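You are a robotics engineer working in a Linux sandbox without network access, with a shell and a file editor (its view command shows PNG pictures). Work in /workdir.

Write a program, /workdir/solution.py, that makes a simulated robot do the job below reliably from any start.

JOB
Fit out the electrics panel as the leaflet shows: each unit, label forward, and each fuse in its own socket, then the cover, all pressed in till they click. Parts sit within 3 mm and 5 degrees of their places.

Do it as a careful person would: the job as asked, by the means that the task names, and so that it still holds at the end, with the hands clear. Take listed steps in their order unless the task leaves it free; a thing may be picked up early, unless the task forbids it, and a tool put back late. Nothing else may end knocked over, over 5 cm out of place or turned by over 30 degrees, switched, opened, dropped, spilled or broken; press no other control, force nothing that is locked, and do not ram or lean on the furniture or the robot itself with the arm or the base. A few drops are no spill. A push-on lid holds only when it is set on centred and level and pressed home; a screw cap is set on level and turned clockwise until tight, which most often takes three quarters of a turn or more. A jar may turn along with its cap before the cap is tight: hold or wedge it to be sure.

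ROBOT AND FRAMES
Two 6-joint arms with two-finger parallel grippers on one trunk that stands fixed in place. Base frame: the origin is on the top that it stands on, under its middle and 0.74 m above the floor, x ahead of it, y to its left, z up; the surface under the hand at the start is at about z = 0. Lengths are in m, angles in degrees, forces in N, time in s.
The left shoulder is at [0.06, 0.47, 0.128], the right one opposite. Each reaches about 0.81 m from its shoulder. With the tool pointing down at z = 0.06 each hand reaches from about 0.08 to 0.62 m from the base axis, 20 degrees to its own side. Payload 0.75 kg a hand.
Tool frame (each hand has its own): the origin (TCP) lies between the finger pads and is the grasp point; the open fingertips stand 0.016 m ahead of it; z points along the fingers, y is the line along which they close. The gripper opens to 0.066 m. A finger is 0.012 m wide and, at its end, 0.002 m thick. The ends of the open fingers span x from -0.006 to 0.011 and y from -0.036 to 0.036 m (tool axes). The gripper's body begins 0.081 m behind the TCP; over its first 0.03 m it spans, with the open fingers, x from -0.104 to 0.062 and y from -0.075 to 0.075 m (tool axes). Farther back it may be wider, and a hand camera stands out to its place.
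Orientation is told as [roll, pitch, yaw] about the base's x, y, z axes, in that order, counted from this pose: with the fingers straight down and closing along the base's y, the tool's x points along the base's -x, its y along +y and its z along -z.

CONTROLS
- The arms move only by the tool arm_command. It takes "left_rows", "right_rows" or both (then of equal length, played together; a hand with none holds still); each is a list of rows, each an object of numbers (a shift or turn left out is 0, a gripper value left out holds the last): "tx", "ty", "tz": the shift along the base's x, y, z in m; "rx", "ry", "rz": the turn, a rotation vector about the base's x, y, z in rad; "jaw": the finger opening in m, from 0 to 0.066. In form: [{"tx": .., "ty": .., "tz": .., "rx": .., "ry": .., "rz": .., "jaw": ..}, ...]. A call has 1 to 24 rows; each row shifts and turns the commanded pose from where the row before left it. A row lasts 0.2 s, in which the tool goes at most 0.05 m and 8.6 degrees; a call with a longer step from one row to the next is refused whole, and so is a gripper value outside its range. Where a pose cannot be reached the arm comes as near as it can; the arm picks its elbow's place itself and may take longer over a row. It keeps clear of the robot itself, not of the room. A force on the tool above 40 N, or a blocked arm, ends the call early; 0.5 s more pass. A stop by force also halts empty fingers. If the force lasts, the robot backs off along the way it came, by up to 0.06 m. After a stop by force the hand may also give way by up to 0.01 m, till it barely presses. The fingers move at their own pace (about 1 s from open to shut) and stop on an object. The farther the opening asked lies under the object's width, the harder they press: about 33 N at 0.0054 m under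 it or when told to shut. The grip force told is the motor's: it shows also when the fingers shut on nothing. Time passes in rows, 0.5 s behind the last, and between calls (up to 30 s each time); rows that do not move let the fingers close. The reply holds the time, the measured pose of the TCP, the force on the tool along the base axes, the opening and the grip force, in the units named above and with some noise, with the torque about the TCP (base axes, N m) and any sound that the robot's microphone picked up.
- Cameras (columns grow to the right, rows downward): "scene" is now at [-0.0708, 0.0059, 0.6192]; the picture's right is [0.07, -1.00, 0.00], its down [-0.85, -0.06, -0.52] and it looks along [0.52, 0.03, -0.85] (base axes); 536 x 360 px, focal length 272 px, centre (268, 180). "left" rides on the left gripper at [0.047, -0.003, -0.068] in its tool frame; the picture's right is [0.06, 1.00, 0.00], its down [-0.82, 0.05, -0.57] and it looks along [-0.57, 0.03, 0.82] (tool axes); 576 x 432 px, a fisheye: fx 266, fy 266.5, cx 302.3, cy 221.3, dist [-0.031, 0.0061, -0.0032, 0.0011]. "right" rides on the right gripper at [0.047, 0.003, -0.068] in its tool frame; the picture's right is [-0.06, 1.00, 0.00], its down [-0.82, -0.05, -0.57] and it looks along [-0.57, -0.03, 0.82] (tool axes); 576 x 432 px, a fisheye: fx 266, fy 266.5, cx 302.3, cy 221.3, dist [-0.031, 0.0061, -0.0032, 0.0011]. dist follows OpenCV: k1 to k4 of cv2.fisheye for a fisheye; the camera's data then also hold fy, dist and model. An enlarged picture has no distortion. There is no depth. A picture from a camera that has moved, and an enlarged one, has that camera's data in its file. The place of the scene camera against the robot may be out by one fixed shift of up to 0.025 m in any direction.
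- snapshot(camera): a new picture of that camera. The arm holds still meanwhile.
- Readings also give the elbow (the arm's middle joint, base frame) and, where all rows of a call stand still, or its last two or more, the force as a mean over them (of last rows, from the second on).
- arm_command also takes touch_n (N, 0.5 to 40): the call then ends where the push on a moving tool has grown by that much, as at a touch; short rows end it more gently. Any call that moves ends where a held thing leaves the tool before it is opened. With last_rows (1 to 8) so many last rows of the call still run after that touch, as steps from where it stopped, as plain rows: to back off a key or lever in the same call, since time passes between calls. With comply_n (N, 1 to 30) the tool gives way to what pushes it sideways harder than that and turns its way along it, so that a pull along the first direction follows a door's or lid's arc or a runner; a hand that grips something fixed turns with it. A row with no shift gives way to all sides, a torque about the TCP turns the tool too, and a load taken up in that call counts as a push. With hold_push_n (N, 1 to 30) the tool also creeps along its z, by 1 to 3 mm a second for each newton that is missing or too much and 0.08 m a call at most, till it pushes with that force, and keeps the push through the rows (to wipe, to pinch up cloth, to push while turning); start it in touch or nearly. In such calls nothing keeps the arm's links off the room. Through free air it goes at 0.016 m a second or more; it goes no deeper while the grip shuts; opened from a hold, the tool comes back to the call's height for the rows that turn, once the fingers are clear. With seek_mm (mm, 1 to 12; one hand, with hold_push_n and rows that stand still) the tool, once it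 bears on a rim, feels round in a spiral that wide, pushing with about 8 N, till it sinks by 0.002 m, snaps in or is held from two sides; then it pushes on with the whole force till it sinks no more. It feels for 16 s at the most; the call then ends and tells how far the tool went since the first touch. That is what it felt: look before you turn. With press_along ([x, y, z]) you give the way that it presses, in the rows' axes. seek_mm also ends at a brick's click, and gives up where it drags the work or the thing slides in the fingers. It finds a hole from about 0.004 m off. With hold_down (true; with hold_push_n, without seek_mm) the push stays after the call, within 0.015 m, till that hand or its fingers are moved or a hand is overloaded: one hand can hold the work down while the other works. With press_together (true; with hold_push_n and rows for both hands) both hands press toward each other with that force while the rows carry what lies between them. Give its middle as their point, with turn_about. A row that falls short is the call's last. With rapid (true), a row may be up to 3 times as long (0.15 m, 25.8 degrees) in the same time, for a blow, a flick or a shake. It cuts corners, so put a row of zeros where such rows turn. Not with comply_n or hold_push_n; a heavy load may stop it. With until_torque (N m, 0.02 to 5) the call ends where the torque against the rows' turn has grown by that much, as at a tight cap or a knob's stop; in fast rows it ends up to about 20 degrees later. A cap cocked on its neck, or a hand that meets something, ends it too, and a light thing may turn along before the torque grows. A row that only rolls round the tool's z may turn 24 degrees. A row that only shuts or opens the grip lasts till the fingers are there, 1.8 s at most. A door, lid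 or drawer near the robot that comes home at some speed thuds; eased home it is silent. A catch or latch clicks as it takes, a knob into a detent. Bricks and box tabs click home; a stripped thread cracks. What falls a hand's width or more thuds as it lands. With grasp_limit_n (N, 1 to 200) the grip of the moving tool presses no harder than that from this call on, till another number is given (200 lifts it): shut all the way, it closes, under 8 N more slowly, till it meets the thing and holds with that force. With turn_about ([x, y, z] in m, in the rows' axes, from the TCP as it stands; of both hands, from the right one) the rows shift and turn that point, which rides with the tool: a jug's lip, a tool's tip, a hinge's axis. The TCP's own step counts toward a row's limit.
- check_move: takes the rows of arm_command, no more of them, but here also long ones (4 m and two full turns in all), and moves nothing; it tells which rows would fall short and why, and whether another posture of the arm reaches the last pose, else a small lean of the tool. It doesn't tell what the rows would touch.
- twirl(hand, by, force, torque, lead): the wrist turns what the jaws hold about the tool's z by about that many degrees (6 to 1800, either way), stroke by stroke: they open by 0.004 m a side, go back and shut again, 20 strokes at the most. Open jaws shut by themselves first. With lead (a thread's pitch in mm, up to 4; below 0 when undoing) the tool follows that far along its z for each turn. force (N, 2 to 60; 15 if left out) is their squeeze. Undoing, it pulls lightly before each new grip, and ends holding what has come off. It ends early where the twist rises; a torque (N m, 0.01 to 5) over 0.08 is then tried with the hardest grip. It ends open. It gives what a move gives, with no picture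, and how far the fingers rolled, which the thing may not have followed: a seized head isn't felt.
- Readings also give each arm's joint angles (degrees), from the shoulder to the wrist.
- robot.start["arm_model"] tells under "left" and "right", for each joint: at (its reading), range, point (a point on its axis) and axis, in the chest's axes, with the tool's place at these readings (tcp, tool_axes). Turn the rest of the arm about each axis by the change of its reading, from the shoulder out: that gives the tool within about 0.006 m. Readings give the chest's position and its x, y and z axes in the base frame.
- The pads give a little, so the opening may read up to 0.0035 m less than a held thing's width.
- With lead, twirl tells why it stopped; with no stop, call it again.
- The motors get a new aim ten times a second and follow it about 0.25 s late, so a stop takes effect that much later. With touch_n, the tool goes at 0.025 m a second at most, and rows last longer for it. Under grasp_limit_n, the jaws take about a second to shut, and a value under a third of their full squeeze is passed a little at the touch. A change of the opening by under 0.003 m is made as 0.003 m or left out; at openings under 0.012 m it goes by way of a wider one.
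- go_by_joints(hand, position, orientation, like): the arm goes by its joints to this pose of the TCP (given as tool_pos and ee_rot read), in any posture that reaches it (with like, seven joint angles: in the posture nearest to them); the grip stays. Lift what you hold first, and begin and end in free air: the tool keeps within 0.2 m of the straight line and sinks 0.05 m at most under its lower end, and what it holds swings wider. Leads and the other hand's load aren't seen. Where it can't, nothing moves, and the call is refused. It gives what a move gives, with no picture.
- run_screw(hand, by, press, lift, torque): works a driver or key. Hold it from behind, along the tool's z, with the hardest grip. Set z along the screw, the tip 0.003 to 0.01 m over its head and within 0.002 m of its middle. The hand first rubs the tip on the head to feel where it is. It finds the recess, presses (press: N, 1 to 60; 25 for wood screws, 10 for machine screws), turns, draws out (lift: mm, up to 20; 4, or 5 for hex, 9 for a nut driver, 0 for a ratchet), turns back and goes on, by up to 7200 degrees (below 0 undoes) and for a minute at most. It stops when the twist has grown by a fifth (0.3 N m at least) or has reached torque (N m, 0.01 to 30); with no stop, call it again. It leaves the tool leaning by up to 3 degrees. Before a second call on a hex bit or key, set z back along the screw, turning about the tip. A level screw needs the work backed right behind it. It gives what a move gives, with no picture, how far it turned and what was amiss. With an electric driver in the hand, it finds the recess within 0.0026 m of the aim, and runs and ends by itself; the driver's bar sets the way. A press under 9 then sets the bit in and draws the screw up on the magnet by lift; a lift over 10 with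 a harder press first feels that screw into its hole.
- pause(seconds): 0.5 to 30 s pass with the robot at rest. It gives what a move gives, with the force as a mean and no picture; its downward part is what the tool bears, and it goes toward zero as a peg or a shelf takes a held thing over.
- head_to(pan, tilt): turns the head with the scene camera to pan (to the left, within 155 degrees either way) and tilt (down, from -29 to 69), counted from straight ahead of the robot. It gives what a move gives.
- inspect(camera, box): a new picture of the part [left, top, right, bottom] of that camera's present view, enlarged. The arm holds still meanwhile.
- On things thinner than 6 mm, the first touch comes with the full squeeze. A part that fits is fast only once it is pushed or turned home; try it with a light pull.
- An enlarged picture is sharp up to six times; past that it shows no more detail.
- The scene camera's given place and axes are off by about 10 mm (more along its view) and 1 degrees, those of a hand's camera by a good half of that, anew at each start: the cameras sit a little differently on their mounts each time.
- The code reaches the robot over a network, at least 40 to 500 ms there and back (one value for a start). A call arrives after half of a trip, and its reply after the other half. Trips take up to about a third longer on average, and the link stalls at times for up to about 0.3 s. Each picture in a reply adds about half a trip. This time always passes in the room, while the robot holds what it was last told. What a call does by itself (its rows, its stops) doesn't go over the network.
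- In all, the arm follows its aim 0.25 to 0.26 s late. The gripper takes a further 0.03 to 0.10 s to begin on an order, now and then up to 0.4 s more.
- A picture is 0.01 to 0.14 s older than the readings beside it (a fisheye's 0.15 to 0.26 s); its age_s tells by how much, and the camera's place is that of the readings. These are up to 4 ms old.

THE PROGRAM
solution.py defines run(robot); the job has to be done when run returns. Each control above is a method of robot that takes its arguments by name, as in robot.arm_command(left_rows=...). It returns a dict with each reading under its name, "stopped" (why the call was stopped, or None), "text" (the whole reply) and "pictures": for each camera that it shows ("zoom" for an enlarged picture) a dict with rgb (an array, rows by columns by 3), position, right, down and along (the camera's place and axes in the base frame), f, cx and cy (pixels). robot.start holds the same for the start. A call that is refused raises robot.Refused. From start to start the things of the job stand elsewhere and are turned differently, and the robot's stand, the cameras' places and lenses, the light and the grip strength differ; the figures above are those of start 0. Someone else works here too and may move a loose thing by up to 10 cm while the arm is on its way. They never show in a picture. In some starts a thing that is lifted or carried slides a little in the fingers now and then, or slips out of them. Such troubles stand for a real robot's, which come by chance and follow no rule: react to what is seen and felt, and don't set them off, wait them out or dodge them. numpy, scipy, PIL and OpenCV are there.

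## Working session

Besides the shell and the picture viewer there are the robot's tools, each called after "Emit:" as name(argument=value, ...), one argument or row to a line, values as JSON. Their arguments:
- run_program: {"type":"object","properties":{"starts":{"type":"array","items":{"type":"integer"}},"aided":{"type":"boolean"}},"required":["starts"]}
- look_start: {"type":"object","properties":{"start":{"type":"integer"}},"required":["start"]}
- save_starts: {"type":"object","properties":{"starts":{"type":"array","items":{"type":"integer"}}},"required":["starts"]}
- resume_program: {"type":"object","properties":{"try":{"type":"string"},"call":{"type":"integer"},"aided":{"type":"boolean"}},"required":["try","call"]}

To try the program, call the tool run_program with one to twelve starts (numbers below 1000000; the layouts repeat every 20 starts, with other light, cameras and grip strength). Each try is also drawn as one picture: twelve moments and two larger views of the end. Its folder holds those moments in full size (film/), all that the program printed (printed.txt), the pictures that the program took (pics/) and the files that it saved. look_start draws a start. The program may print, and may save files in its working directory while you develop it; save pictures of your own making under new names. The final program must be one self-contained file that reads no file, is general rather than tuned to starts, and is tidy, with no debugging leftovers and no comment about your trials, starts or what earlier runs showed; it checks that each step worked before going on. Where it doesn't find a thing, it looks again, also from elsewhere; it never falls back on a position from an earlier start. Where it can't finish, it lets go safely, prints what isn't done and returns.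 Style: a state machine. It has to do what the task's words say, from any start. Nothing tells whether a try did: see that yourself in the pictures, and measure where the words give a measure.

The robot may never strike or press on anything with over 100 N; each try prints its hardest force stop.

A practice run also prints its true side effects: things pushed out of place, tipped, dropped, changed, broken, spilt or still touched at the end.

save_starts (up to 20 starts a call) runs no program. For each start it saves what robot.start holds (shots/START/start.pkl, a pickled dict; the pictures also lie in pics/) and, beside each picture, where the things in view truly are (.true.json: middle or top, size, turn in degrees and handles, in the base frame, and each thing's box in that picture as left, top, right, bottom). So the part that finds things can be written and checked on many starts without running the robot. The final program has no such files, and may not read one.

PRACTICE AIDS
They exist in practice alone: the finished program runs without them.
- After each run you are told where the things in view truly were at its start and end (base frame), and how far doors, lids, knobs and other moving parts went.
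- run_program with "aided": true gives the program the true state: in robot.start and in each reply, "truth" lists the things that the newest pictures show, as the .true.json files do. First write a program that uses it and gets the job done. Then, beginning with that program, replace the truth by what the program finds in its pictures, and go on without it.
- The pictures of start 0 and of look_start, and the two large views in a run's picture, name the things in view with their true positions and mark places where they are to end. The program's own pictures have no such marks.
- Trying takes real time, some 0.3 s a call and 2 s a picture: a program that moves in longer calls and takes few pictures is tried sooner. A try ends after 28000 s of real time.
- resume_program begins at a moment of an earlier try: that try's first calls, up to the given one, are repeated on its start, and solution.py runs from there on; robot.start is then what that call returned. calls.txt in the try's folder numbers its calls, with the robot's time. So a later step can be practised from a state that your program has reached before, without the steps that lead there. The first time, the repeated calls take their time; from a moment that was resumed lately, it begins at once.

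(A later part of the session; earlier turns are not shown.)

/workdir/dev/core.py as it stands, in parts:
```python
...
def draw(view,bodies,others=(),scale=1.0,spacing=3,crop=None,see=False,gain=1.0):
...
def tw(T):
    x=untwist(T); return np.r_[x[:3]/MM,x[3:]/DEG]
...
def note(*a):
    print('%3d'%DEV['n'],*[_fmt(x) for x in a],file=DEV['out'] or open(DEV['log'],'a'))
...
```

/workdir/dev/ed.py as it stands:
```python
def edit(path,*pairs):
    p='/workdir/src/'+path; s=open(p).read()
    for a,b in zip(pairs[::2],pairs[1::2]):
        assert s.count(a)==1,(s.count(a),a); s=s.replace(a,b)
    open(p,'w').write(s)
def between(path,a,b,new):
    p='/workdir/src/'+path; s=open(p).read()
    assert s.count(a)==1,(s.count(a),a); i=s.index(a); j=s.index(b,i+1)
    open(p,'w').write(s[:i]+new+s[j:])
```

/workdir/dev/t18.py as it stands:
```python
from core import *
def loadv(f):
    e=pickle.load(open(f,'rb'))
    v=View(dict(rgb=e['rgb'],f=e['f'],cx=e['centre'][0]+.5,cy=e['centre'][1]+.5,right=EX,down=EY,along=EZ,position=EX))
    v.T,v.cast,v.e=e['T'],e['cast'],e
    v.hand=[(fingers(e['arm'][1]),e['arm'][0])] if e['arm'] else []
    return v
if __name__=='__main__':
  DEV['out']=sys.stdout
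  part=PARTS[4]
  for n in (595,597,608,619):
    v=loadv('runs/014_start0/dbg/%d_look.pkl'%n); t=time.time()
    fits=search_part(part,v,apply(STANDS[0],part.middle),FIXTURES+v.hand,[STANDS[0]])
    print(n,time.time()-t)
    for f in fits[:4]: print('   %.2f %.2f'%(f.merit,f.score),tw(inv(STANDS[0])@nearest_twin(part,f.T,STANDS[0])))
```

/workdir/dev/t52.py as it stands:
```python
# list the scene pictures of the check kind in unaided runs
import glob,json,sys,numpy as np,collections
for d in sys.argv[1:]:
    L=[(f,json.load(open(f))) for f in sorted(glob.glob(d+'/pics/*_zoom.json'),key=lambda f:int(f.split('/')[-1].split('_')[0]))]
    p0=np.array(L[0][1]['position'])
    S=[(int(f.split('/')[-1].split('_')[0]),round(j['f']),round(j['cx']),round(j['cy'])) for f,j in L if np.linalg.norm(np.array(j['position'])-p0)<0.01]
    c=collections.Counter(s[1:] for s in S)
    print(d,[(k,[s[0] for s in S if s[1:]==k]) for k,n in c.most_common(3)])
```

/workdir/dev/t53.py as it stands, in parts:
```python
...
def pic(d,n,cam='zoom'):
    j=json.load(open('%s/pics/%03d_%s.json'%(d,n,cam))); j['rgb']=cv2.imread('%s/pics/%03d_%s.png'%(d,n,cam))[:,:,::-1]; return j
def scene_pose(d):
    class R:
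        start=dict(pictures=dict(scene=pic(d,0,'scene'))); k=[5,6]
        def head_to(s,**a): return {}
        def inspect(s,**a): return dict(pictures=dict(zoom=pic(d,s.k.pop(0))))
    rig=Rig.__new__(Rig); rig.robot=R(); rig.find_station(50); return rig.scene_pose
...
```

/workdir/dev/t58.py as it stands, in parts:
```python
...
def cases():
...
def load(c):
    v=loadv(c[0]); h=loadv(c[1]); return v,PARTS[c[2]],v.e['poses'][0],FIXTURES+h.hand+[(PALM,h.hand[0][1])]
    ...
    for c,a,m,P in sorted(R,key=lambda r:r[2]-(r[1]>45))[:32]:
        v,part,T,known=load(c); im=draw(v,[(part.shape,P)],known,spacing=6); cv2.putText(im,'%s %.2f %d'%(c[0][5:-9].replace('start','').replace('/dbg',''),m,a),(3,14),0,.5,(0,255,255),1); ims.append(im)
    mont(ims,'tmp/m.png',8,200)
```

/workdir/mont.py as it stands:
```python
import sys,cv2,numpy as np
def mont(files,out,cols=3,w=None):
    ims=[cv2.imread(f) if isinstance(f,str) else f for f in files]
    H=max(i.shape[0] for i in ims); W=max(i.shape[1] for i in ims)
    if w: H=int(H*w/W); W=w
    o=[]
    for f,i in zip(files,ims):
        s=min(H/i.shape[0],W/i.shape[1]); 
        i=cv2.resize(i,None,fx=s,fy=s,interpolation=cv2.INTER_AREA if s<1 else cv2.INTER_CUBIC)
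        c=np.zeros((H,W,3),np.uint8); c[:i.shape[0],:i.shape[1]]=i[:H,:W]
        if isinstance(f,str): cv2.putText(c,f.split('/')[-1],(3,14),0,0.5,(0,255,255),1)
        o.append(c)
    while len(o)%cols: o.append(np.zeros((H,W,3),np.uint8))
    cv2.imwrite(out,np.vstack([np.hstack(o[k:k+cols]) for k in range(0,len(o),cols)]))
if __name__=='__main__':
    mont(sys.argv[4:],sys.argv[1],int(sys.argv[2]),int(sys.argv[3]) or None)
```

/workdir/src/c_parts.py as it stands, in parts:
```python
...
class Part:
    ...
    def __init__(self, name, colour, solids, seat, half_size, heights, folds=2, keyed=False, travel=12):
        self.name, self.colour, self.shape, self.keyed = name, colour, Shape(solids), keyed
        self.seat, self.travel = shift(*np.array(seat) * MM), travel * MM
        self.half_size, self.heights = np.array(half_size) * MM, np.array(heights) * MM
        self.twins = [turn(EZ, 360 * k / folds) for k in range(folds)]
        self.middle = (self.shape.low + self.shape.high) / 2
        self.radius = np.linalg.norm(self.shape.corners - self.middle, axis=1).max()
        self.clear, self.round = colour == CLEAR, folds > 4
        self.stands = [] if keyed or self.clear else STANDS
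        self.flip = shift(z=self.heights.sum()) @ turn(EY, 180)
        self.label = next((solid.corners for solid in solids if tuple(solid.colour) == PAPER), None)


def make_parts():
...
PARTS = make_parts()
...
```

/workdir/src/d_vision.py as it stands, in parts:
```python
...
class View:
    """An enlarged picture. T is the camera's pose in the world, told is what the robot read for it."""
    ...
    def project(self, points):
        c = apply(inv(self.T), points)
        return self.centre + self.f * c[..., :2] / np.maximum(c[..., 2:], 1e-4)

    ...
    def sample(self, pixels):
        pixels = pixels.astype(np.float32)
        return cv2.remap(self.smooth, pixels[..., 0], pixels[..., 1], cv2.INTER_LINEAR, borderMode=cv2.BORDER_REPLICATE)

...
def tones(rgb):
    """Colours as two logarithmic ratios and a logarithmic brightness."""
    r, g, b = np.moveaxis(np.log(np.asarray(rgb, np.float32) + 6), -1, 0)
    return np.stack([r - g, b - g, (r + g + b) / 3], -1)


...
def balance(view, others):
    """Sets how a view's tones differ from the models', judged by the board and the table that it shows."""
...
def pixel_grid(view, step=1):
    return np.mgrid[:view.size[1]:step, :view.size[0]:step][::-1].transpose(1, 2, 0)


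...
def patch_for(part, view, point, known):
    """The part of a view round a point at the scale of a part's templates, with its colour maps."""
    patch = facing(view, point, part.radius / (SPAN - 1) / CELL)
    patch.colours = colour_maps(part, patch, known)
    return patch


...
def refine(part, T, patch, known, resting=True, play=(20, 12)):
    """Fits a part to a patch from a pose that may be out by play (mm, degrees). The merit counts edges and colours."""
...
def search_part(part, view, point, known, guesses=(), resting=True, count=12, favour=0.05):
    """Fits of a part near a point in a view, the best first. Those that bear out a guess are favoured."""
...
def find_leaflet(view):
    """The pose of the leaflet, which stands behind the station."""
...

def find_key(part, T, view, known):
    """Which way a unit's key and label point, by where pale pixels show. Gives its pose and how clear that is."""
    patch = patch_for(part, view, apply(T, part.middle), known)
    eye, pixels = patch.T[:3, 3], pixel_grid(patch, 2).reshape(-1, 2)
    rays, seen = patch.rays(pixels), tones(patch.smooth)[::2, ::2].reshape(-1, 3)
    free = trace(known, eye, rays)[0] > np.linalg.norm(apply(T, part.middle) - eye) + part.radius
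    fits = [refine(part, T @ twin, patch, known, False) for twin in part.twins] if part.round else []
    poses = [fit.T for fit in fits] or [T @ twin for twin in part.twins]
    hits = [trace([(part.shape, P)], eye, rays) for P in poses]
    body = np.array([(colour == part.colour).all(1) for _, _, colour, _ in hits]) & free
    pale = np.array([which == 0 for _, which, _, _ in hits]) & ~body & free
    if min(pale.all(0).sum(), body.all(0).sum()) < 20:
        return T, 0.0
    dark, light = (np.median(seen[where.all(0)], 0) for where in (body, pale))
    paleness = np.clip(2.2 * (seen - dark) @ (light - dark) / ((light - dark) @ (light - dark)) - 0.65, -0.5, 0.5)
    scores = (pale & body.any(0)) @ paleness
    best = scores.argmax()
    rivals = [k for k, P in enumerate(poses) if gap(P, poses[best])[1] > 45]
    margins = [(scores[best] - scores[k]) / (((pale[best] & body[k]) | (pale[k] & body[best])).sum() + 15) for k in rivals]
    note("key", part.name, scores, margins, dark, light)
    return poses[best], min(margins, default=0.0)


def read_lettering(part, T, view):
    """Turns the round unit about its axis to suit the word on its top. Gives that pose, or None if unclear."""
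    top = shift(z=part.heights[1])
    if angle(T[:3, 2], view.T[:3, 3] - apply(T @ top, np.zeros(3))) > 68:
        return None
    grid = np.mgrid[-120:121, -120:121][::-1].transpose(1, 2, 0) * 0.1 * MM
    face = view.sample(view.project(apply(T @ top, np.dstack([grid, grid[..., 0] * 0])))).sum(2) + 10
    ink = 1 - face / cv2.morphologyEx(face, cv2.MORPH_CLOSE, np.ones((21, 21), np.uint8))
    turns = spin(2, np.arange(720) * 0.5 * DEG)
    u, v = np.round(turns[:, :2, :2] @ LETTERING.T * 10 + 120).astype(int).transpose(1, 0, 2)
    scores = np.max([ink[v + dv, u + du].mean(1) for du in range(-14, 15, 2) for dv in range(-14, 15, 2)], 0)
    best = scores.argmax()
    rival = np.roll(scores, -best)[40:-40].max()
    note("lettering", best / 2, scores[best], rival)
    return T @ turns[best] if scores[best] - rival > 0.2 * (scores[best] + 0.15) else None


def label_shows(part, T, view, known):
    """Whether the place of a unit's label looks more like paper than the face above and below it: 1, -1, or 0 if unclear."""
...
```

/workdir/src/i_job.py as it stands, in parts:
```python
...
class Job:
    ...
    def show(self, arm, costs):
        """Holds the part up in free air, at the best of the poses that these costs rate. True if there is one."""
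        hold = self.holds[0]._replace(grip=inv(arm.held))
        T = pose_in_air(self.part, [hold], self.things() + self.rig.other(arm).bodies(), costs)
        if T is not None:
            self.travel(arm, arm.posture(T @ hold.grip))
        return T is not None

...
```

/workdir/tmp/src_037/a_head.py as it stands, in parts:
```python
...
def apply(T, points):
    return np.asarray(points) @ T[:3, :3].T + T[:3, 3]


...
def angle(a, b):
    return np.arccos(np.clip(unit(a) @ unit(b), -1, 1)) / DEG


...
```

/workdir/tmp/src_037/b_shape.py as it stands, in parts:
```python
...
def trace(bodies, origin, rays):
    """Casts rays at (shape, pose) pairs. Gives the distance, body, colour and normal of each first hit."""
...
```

View /workdir/tmp/m.png

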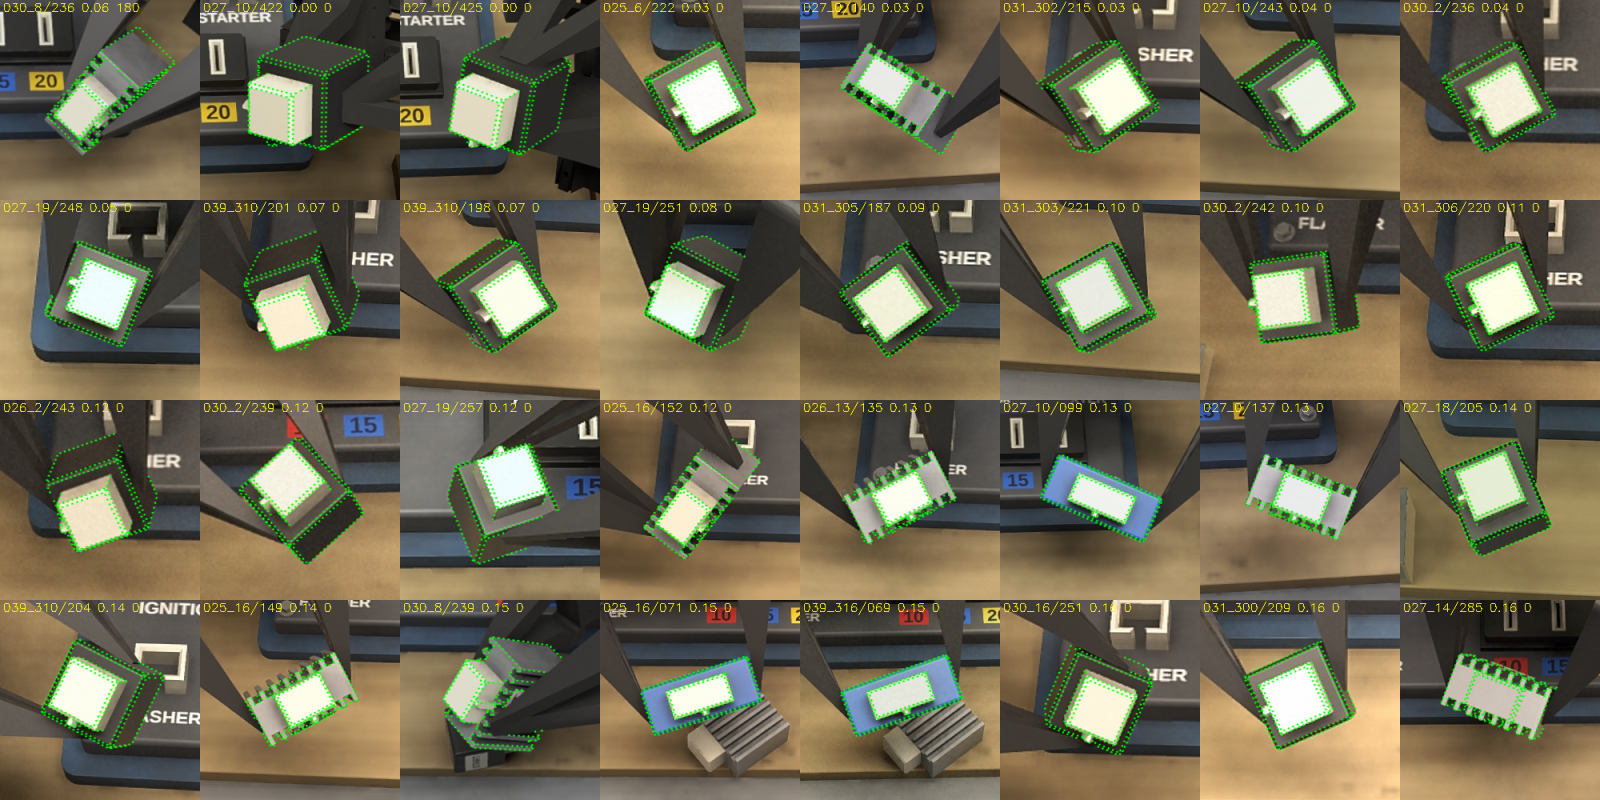

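```bash
cd /workdir; export OMP_NUM_THREADS=1 OPENBLAS_NUM_THREADS=1; cat > dev/t59.py <<'E'
from t58 import *
def rib(part,T,view,known,x=1.1,zs=(1.0,),w=0.8,fl=3.5,sl=0.6):
    front=[s.corners[:,0].min() for s in part.shape.solids if tuple(s.colour)==IVORY][0]/MM
    dx,dy=np.mgrid[-0.4:0.41:0.4,-w:w+.01:w/2].reshape(2,-1)
    best=-9
    for s in np.arange(-sl,sl+.01,0.3):
        lv=[np.log(view.sample(view.project(apply(T,np.c_[front-x+dx,y+s+dy,dx*0+zs[0]]*MM))[None])[0].mean(0)+6).mean() for y in (0,-fl,fl)]
        best=max(best,lv[0]-max(lv[1:]))
    return best
if __name__=='__main__':
  R=pickle.load(open('tmp/keys_old.pkl','rb')); L=[load(r[0]) for r in R]
  for kw in (dict(),dict(x=1.5),dict(x=1.3,zs=(2,)),dict(x=1.3,zs=(1.5,),fl=3),dict(x=1.3,zs=(1.5,),w=.6,sl=.9)):
    S=[np.array([rib(part,r[3]@t,v,known,**kw) for t in part.twins]) for r,(v,part,T,known) in zip(R,L)]
    print(kw)
    for k in range(3):
        sure=[s for s,r in zip(S,R) if r[0][2]==k and r[2]>.14]; uns=[s for s,r in zip(S,R) if r[0][2]==k and r[2]<=.14]
        print('  ',k,'true',np.percentile([s[0] for s in sure],[0,10,50]),'false',np.percentile([s[1:].max() for s in sure],[50,90,100]),'unsure',np.array(sorted((np.sort(s)[-1]-max(np.sort(s)[-2],0))*(1 if s.argmax()==0 else -1) for s in uns)))
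E
python dev/t59.py
```

```text
{}
   0 true [0.07 0.61 0.95] false [-0.    0.01  0.04] unsure [1.55]
   1 true [-0.35  0.13  0.95] false [-0.1   0.    0.66] unsure [-1.02 -0.23  0.47  0.91  1.04]
   2 true [-0.14  0.25  0.73] false [0.   0.06 0.41] unsure [-1.19 -1.04 -1.   -0.89 -0.82 -0.81  0.66  0.68  0.68  0.79  0.99  1.    1.07  1.16  1.26  1.28  1.49  1.49  1.69]
{'x': 1.5}
   0 true [0.05 0.61 0.98] false [-0.    0.01  0.03] unsure [1.48]
   1 true [-0.27  0.09  0.94] false [-0.2  -0.    0.66] unsure [-1.   -0.22  0.45  1.01  1.1 ]
   2 true [-0.15  0.27  0.86] false [0.   0.06 0.38] unsure [-1.18 -1.05 -0.99 -0.88 -0.85 -0.83  0.61  0.65  0.67  0.76  0.92  1.03  1.13  1.16  1.23  1.35  1.39  1.4   1.68]
{'x': 1.3, 'zs': (2,)}
   0 true [0.11 0.58 0.96] false [-0.    0.01  0.04] unsure [1.55]
   1 true [-0.31  0.06  0.95] false [-0.17 -0.    0.66] unsure [-0.71 -0.3   0.51  1.01  1.05]
   2 true [-0.11  0.27  0.79] false [0.   0.05 0.39] unsure [-1.18 -1.06 -0.87 -0.86 -0.82 -0.76  0.67  0.68  0.69  0.78  1.02  1.11  1.13  1.15  1.25  1.42  1.47  1.48  1.69]
{'x': 1.3, 'zs': (1.5,), 'fl': 3}
   0 true [0.06 0.61 0.93] false [-0.    0.02  0.04] unsure [1.52]
   1 true [-0.3   0.11  0.94] false [-0.09 -0.    0.64] unsure [-0.54 -0.22  0.39  1.    1.02]
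   2 true [-0.13  0.28  0.62] false [0.   0.05 0.33] unsure [-1.27 -1.05 -0.98 -0.82 -0.73 -0.72  0.67  0.68  0.73  0.76  0.81  0.92  0.95  1.21  1.23  1.4   1.43  1.56  1.63]
{'x': 1.3, 'zs': (1.5,), 'w': 0.6, 'sl': 0.9}
   0 true [0.11 0.65 1.01] false [-0.    0.02  0.04] unsure [1.6]
   1 true [-0.34  0.2   1.04] false [-0.08  0.02  0.73] unsure [-0.54 -0.3   0.52  1.07  1.07]
   2 true [-0.12  0.31  0.86] false [0.01 0.06 0.43] unsure [-1.21 -1.1  -0.98 -0.92 -0.87 -0.85  0.68  0.69  0.74  0.84  1.04  1.17  1.2   1.24  1.3   1.53  1.6   1.67  1.72]
```

```bash
cd /workdir; export OMP_NUM_THREADS=1 OPENBLAS_NUM_THREADS=1; cat > dev/t60.py <<'E'
from t59 import *
R=pickle.load(open('tmp/keys_old.pkl','rb')); ims=[]
for r in R:
    v,part,T,known=load(r[0]); s=np.array([rib(part,r[3]@t,v,known,x=1.3,zs=(1.5,)) for t in part.twins])
    if s[1:].max()>0.15:
        P=r[3]@part.twins[1+s[1:].argmax()]
        im=draw(v,[],scale=1.5); p=v.project(apply(P,(part.shape.solids[-1].corners[:,0].min()+.001,0,.0015)))*1.5; cv2.circle(im,tuple(int(x) for x in p),14,(0,0,255),1)
        cv2.putText(im,'%s %.2f'%(r[0][0][5:-9].replace('start','').replace('/dbg',''),r[2]),(3,14),0,.5,(0,255,255),1); cv2.putText(im,str(s),(3,34),0,.5,(0,255,255),1); ims.append(im)
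mont(ims,'tmp/m.png',5,300)
E
python dev/t60.py
```

```text
(no output)
```

View /workdir/tmp/m.png

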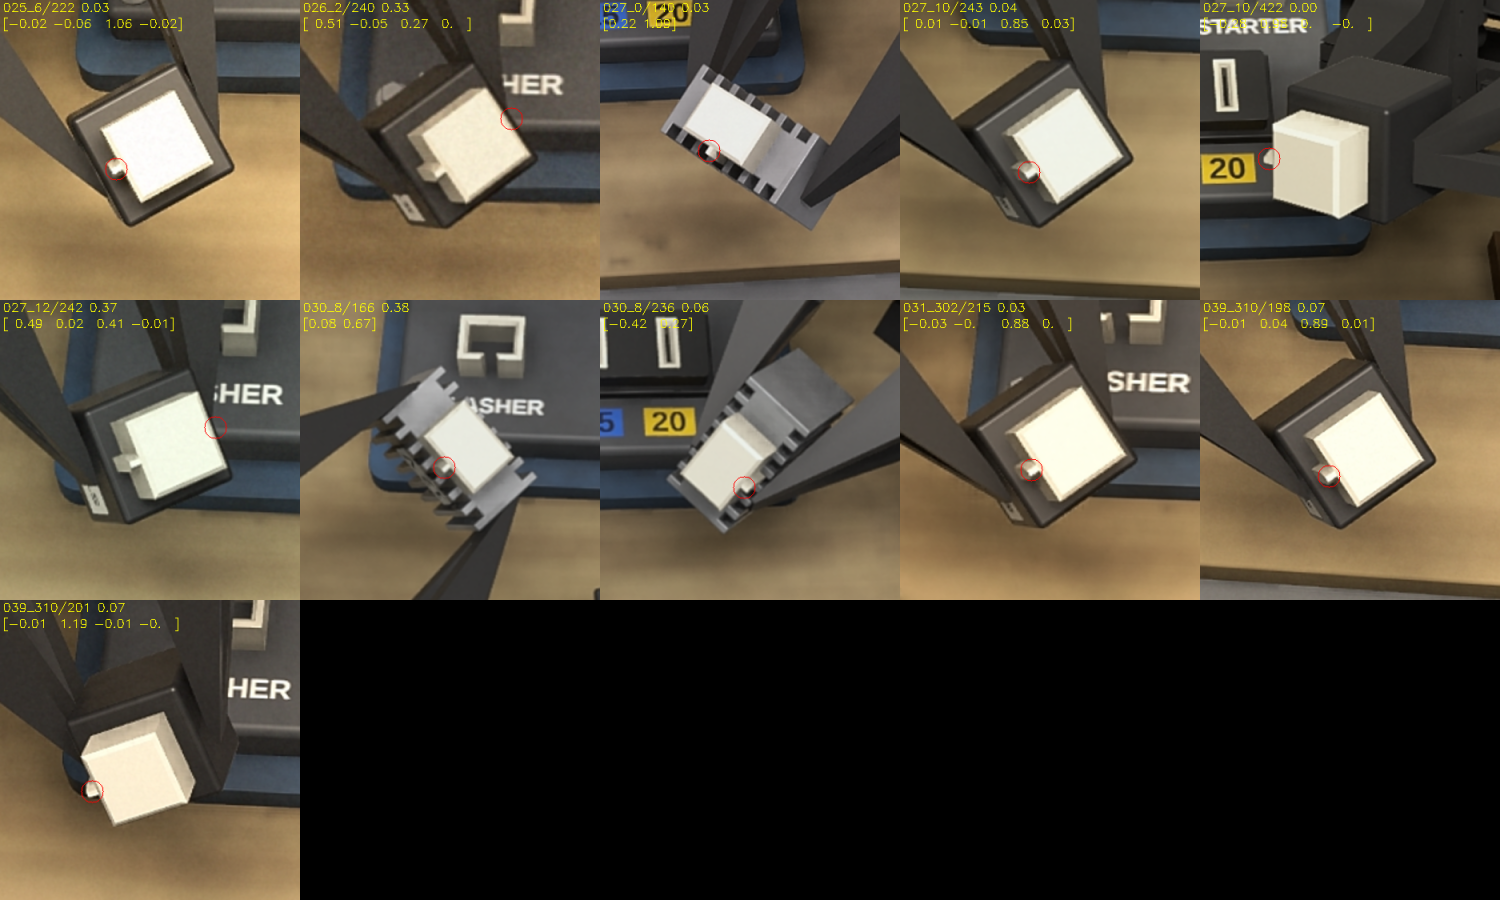

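```bash
cd /workdir; export OMP_NUM_THREADS=1 OPENBLAS_NUM_THREADS=1; cd dev; python - <<'E'
from ed import *
between('d_vision.py','def find_key(','def read_lettering(','''def rib_shows(part, T, view):
    """How much paler the place of the end of a unit's key rib looks than the places on both sides of it."""
    spot = part.rib + np.mgrid[-0.4:0.41:0.4, -0.8:0.81:0.4, 0:1].reshape(3, -1).T * MM
    places = np.add.outer(np.arange(-2, 3) * 0.3, (0, -3.5, 3.5)).reshape(-1, 1, 1) * MM * EY + spot
    level = tones(view.sample(view.project(apply(T, places))).mean(1))[:, 2].reshape(-1, 3)
    return max(np.max(level[:, 0] - level[:, 1:].max(1)), 0)


def find_key(part, T, view, known):
    """Which way a unit's key points, by where the pale plug and its rib show. Gives its pose and how clear that is."""
    patch = patch_for(part, view, apply(T, part.middle), known)
    eye, pixels = patch.T[:3, 3], pixel_grid(patch, 2).reshape(-1, 2)
    rays, seen = patch.rays(pixels), tones(patch.smooth)[::2, ::2].reshape(-1, 3)
    free = trace(known, eye, rays)[0] > np.linalg.norm(apply(T, part.middle) - eye) + part.radius
    poses = [refine(part, T @ twin, patch, known, False).T if part.round else T @ twin for twin in part.twins]
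    colours = np.array([trace([(part.shape, P)], eye, rays)[2] for P in poses])
    body, pale = ((colours == colour).all(2) & free for colour in (part.colour, IVORY))
    if min(pale.all(0).sum(), body.all(0).sum()) < 20:
        return T, 0.0
    dark, light = (np.median(seen[where.all(0)], 0) for where in (body, pale))
    paleness = np.clip(2.2 * (seen - dark) @ (light - dark) / ((light - dark) @ (light - dark)) - 0.65, -0.5, 0.5)
    ribs = [rib_shows(part, P, view) for P in poses]

    def lead(i, j):
        votes = (pale[i] & body[j]) * 1.0 - (pale[j] & body[i])
        return votes @ paleness / (np.abs(votes).sum() + 15) + 0.25 * (ribs[i] - ribs[j])

    margins = [min(lead(i, j) for j, other in enumerate(poses) if gap(P, other)[1] > 45) for i, P in enumerate(poses)]
    note("key", part.name, np.array(margins), np.array(ribs))
    return poses[np.argmax(margins)], max(margins)


''')
edit('c_parts.py',
"""        self.label = next((solid.corners for solid in solids if tuple(solid.colour) == PAPER), None)
""",
"""        self.label = next((solid.corners for solid in solids if tuple(solid.colour) == PAPER), None)
        self.rib = np.array([solids[-1].corners[:, 0].min() + MM, 0, 1.5 * MM]) if keyed else None
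""")
E
cd ..; cat > dev/t61.py <<'E'
from t58 import *
if __name__=='__main__':
    cs=cases()
    with Pool(2) as Pl: R=Pl.map(one,cs,4)
    for k in range(4):
        m=np.array([r[2] for r in R if r[0][2]==k]); print(PARTS[k].name,len(m),'margin',np.percentile(m,[0,5,25,50]),'<.14:',(m<.14).sum(),'changed',[(round(r[1]),round(r[2],2)) for r in R if r[0][2]==k and r[1]>8])
    ims=[]
    for c,a,m,P in sorted(R,key=lambda r:r[2]-(r[1]>20))[:32]:
        v,part,T,known=load(c); im=draw(v,[]); p=v.project(apply(P,part.rib)); cv2.circle(im,tuple(int(x) for x in p),12,(0,0,255),1); cv2.putText(im,'%s %.2f %d'%(c[0][5:-9].replace('start','').replace('/dbg',''),m,a),(3,14),0,.5,(0,255,255),1); ims.append(im)
    mont(ims,'tmp/m.png',8,200)
E
time python dev/t61.py
```

```text
ignition unit 33 margin [0.25 0.29 0.37 0.42] <.14: 0 changed []
voltage regulator 39 margin [0.02 0.06 0.29 0.39] <.14: 5 changed [(180, np.float64(0.28)), (180, np.float64(0.03))]
starter relay 61 margin [0.2  0.25 0.33 0.39] <.14: 0 changed [(180, np.float64(0.37)), (180, np.float64(0.26)), (90, np.float64(0.24)), (180, np.float64(0.32)), (180, np.float64(0.35)), (90, np.float64(0.23))]
flasher relay 42 margin [0.03 0.1  0.28 0.4 ] <.14: 3 changed []
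real	0m24.785s
user	0m43.798s
sys	0m1.807s
```

View /workdir/tmp/m.png

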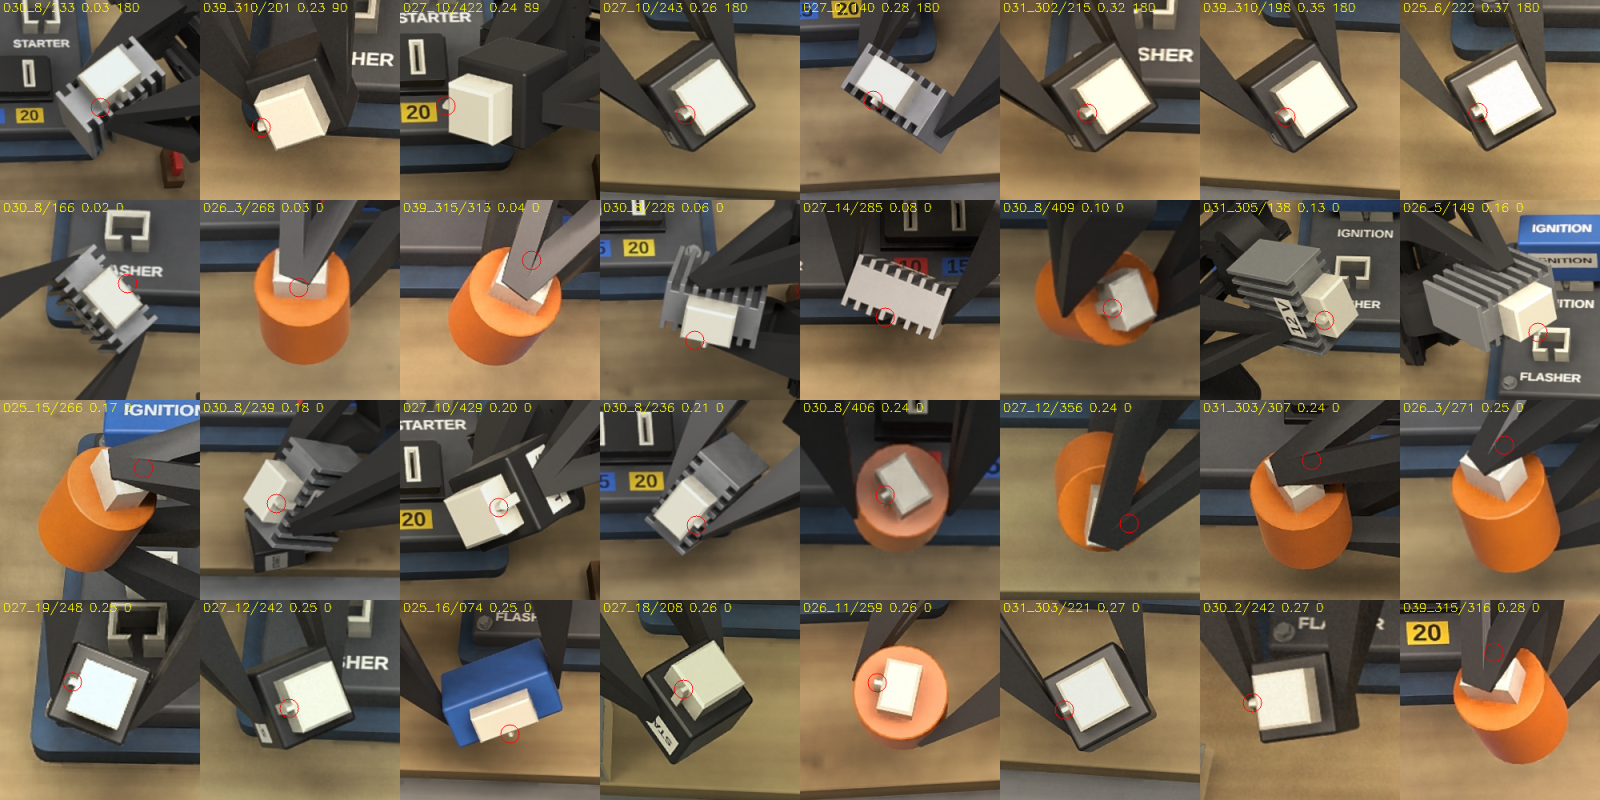

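```bash
cd /workdir; export OMP_NUM_THREADS=1 OPENBLAS_NUM_THREADS=1; cd dev; python - <<'E'
from ed import *
edit('d_vision.py',
"""    ribs = [rib_shows(part, P, view) for P in poses]
""",
"""    signs = [rib_shows(part, P, view) + 0.5 * (not part.round and label_shows(part, P, view, known) > 0) for P in poses]
""",
"0.25 * (ribs[i] - ribs[j])","0.25 * (signs[i] - signs[j])",
"np.array(ribs))","np.array(signs))",
'''"""Which way a unit's key points, by where the pale plug and its rib show. Gives its pose and how clear that is."""''',
'''"""Which way a unit's key points, by where its plug, rib and label show. Gives its pose and how clear that is."""''')
E
cd ..; time python dev/t61.py; ls runs/038_start316/pics/ | grep png | awk -F_ '{printf "%s ",$1}' | cut -c1-900; python dev/t52.py runs/038_start316 runs/037_start313
```

```text
ignition unit 33 margin [0.25 0.29 0.37 0.42] <.14: 0 changed []
voltage regulator 39 margin [0.02 0.06 0.29 0.39] <.14: 4 changed [(180, np.float64(0.28)), (180, np.float64(0.03))]
starter relay 61 margin [0.2  0.25 0.33 0.39] <.14: 0 changed [(180, np.float64(0.37)), (180, np.float64(0.26)), (90, np.float64(0.24)), (180, np.float64(0.32)), (180, np.float64(0.35)), (90, np.float64(0.23))]
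flasher relay 42 margin [0.03 0.1  0.28 0.4 ] <.14: 3 changed []
000 000 000 005 006 010 012 013 017 020 023 026 032 034 035 038 041 044 047 050 051 052 053 054 055 056 058 060 061 063 064 066 067 069 070 074 076 089 091 092 095 096 098 101 103 120 124 125 127 128 156 157 158 159 161 162 163 164 165 166 167 168 170 173 175 187 190 191 195 197 199 214 218 219 221 222 240 241 242 243 244 245 246 247 248 249 251 252 253 254 255 256 258 259 260 261 265 267 280 281 282 283 284 285 286 287 288 289 290 291 292 294 295 296 297 298 302 305 306 307 308 309 310 311 312 313 314 316 317 318 319 320 321 322 325 327 328 329 330 331 332 333 334 335 336 338 339 340 341 342 343 344 345 348 349 350 351 353 354 355 356 359 360 361 362 364 365 366 367 370 371 372 373 376 377 378 379 381 382 383 384 386 387 388 389 393 395 406 409 410 413 416 418 431 433 436 439 453 456 457 459 460 482 483 484 485 487 489 501 503 504 507 509 511 525 527 528 531 532 550 551 552 553 555 557 
runs/038_start316 [((396, 264, 107), [50, 157, 241, 280, 305, 327, 483, 551, 583, 616, 647]), ((1518, 260, 48), [156, 240, 482, 550, 582, 615, 646, 688]), ((654, 16, -39), [51, 161, 243, 282, 306, 328])]
runs/037_start313 [((378, 260, 85), [48, 86, 161, 237, 311, 380, 413, 445, 477]), ((1378, 258, -24), [160, 236, 310, 379, 412, 444, 476, 518]), ((1378, -91, -185), [65, 381])]
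real	0m27.963s
user	0m44.822s
sys	0m1.833s
```

```bash
cd /workdir; python mont.py tmp/m.png 10 160 $(for n in 241 247 248 249 251 252 253 254 255 256 258 259 260 261 265 267 280 286 287 288 289 290 291 292 294 295 296 297 298 302 305 310 311 312 313 314 316 317 318 319 320 321 322 325 327 332 333 334 335 336 338 339 340 341 342 343 344 345 348 349 350 351 353 354 355 356 359 360 361 362 364 365 366 367 370 371 372 373 376 377 378 379 381 382 383 384 386 387 388 389 393 395 406; do echo runs/038_start316/pics/${n}_zoom.png; done); python - <<'E'
import cv2
im=cv2.imread('/workdir/tmp/m.png'); print(im.shape)
E
```

```text
(1600, 1600, 3)
```

View /workdir/tmp/m.png

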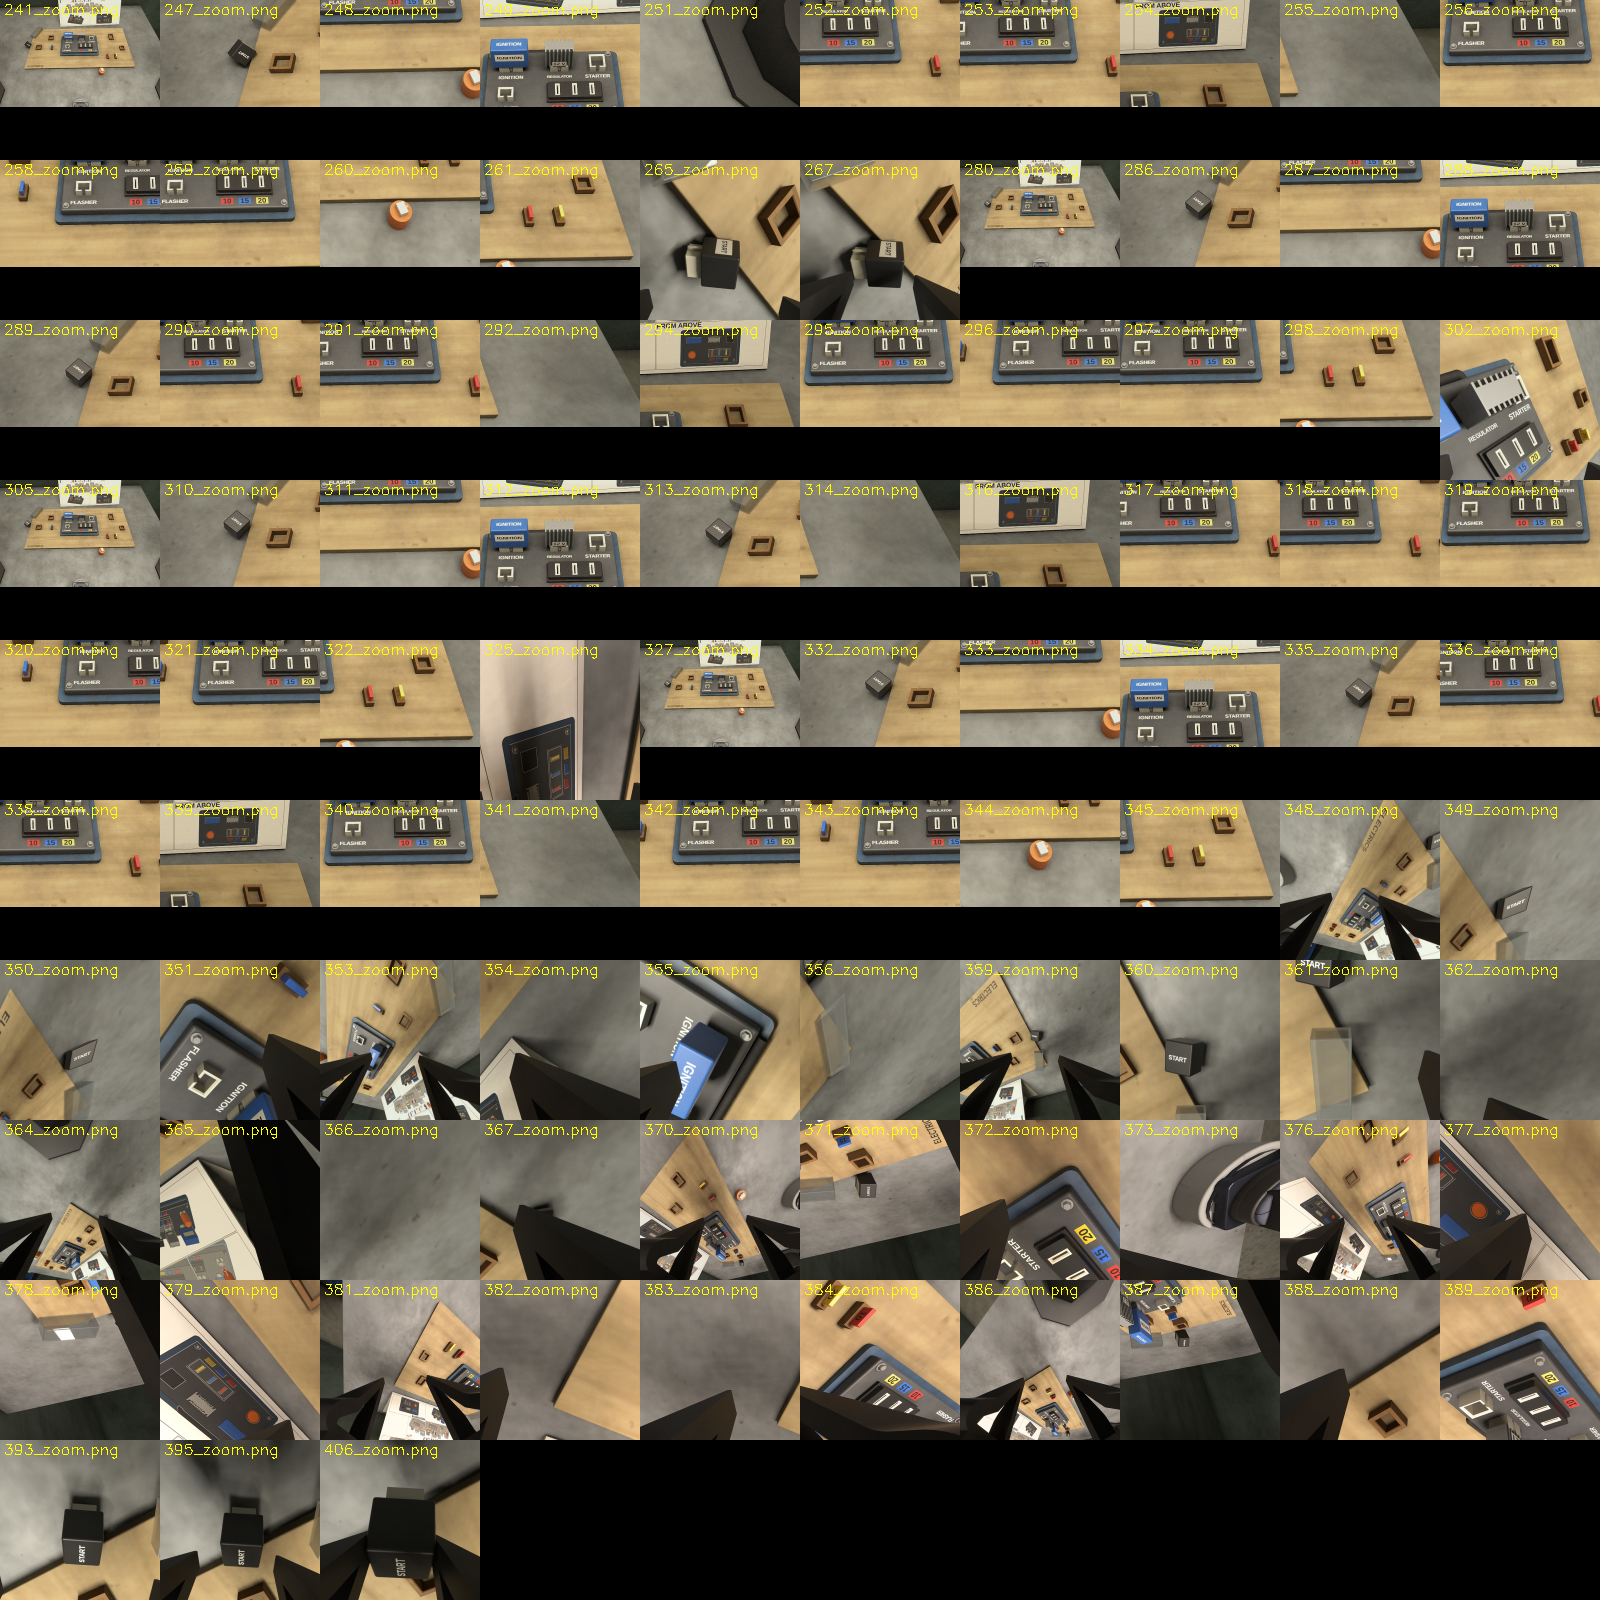

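```bash
cd /workdir; export OMP_NUM_THREADS=1 OPENBLAS_NUM_THREADS=1; cat > dev/t62.py <<'E'
from t53 import *
d='runs/038_start316'; S=scene_pose(d); part=PARTS[2]
def view(n):
    v=View(pic(d,n)); v.T=S; return v
ov=view(280); room=FIXTURES+[WALL,(LEAFLET,find_leaflet(view(5)))]; known=room+[(p.shape,p.seat) for p in PARTS[:2]]
balance(ov,known[2:]); ims=[]
print(ov.cast,tw(room[-1][1]))
if __name__=='__main__':
  for n in (247,286,289,287,288,290,291,294):
    v=view(n); v.cast=ov.cast; r=v.rays(v.size/2); p=S[:3,3]+r*(0.02-S[2,3])/r[2]
    fits=search_part(part,v,p,known); f=fits[0]; patch=patch_for(part,v,p,known)
    print(n,p/MM,[('%.2f %.2f %d'%(f.merit,f.score,f.count),round(angle(f.T[:3,2],EZ))) for f in fits[:3]],apply(f.T,part.middle)/MM)
    ims.append(np.vstack([draw(patch,[(part.shape,f.T)],known,spacing=5,gain=1.4)]+[np.dstack([patch.colours[0]*255,patch.colours[0]*255,patch.colours[1]*255]).astype(np.uint8)]))
  mont(ims,'tmp/m.png',8,200)
E
python dev/t62.py
```

```text
[ 0.03 -0.12  0.03] [179.95 -80.9    0.33  -0.04   0.32   2.53]
247 [  9.34 317.51  20.  ] [('0.79 0.57 100', 59), ('0.76 0.41 141', 97), ('0.75 0.40 144', 108)] [ 13.86 317.23  19.6 ]
286 [ -0.28 312.43  20.  ] [('0.61 0.41 158', 161), ('0.60 0.57 144', 67), ('0.54 0.31 144', 172)] [ 13.43 315.07  28.58]
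289 [ 14.83 316.75  20.  ] [('0.63 0.48 174', 158), ('0.60 0.57 148', 67), ('0.56 0.47 160', 109)] [ 17.75 317.92  24.68]
287 [-120.92  -16.21   20.  ] [('0.27 0.21 172', 68), ('0.25 0.20 148', 51), ('0.23 0.17 176', 51)] [-143.48  -22.69   30.48]
288 [ 69.91 -17.21  20.  ] [('0.54 0.30 174', 136), ('0.52 0.27 205', 178), ('0.49 0.26 169', 129)] [ 10.52 -10.63 101.65]
290 [-56.14 -78.35  20.  ] [('0.50 0.35 188', 140), ('0.44 0.28 189', 142), ('0.42 0.28 160', 42)] [-65.5  -77.26  65.33]
291 [-55.59 -51.38  20.  ] [('0.49 0.42 164', 23), ('0.44 0.27 201', 157), ('0.42 0.25 235', 179)] [-75.18 -49.76  54.62]
294 [ 157.77 -194.89   20.  ] [('0.51 0.31 163', 14), ('0.43 0.20 188', 1), ('0.42 0.32 127', 111)] [ 177.6  -212.78   22.92]
```

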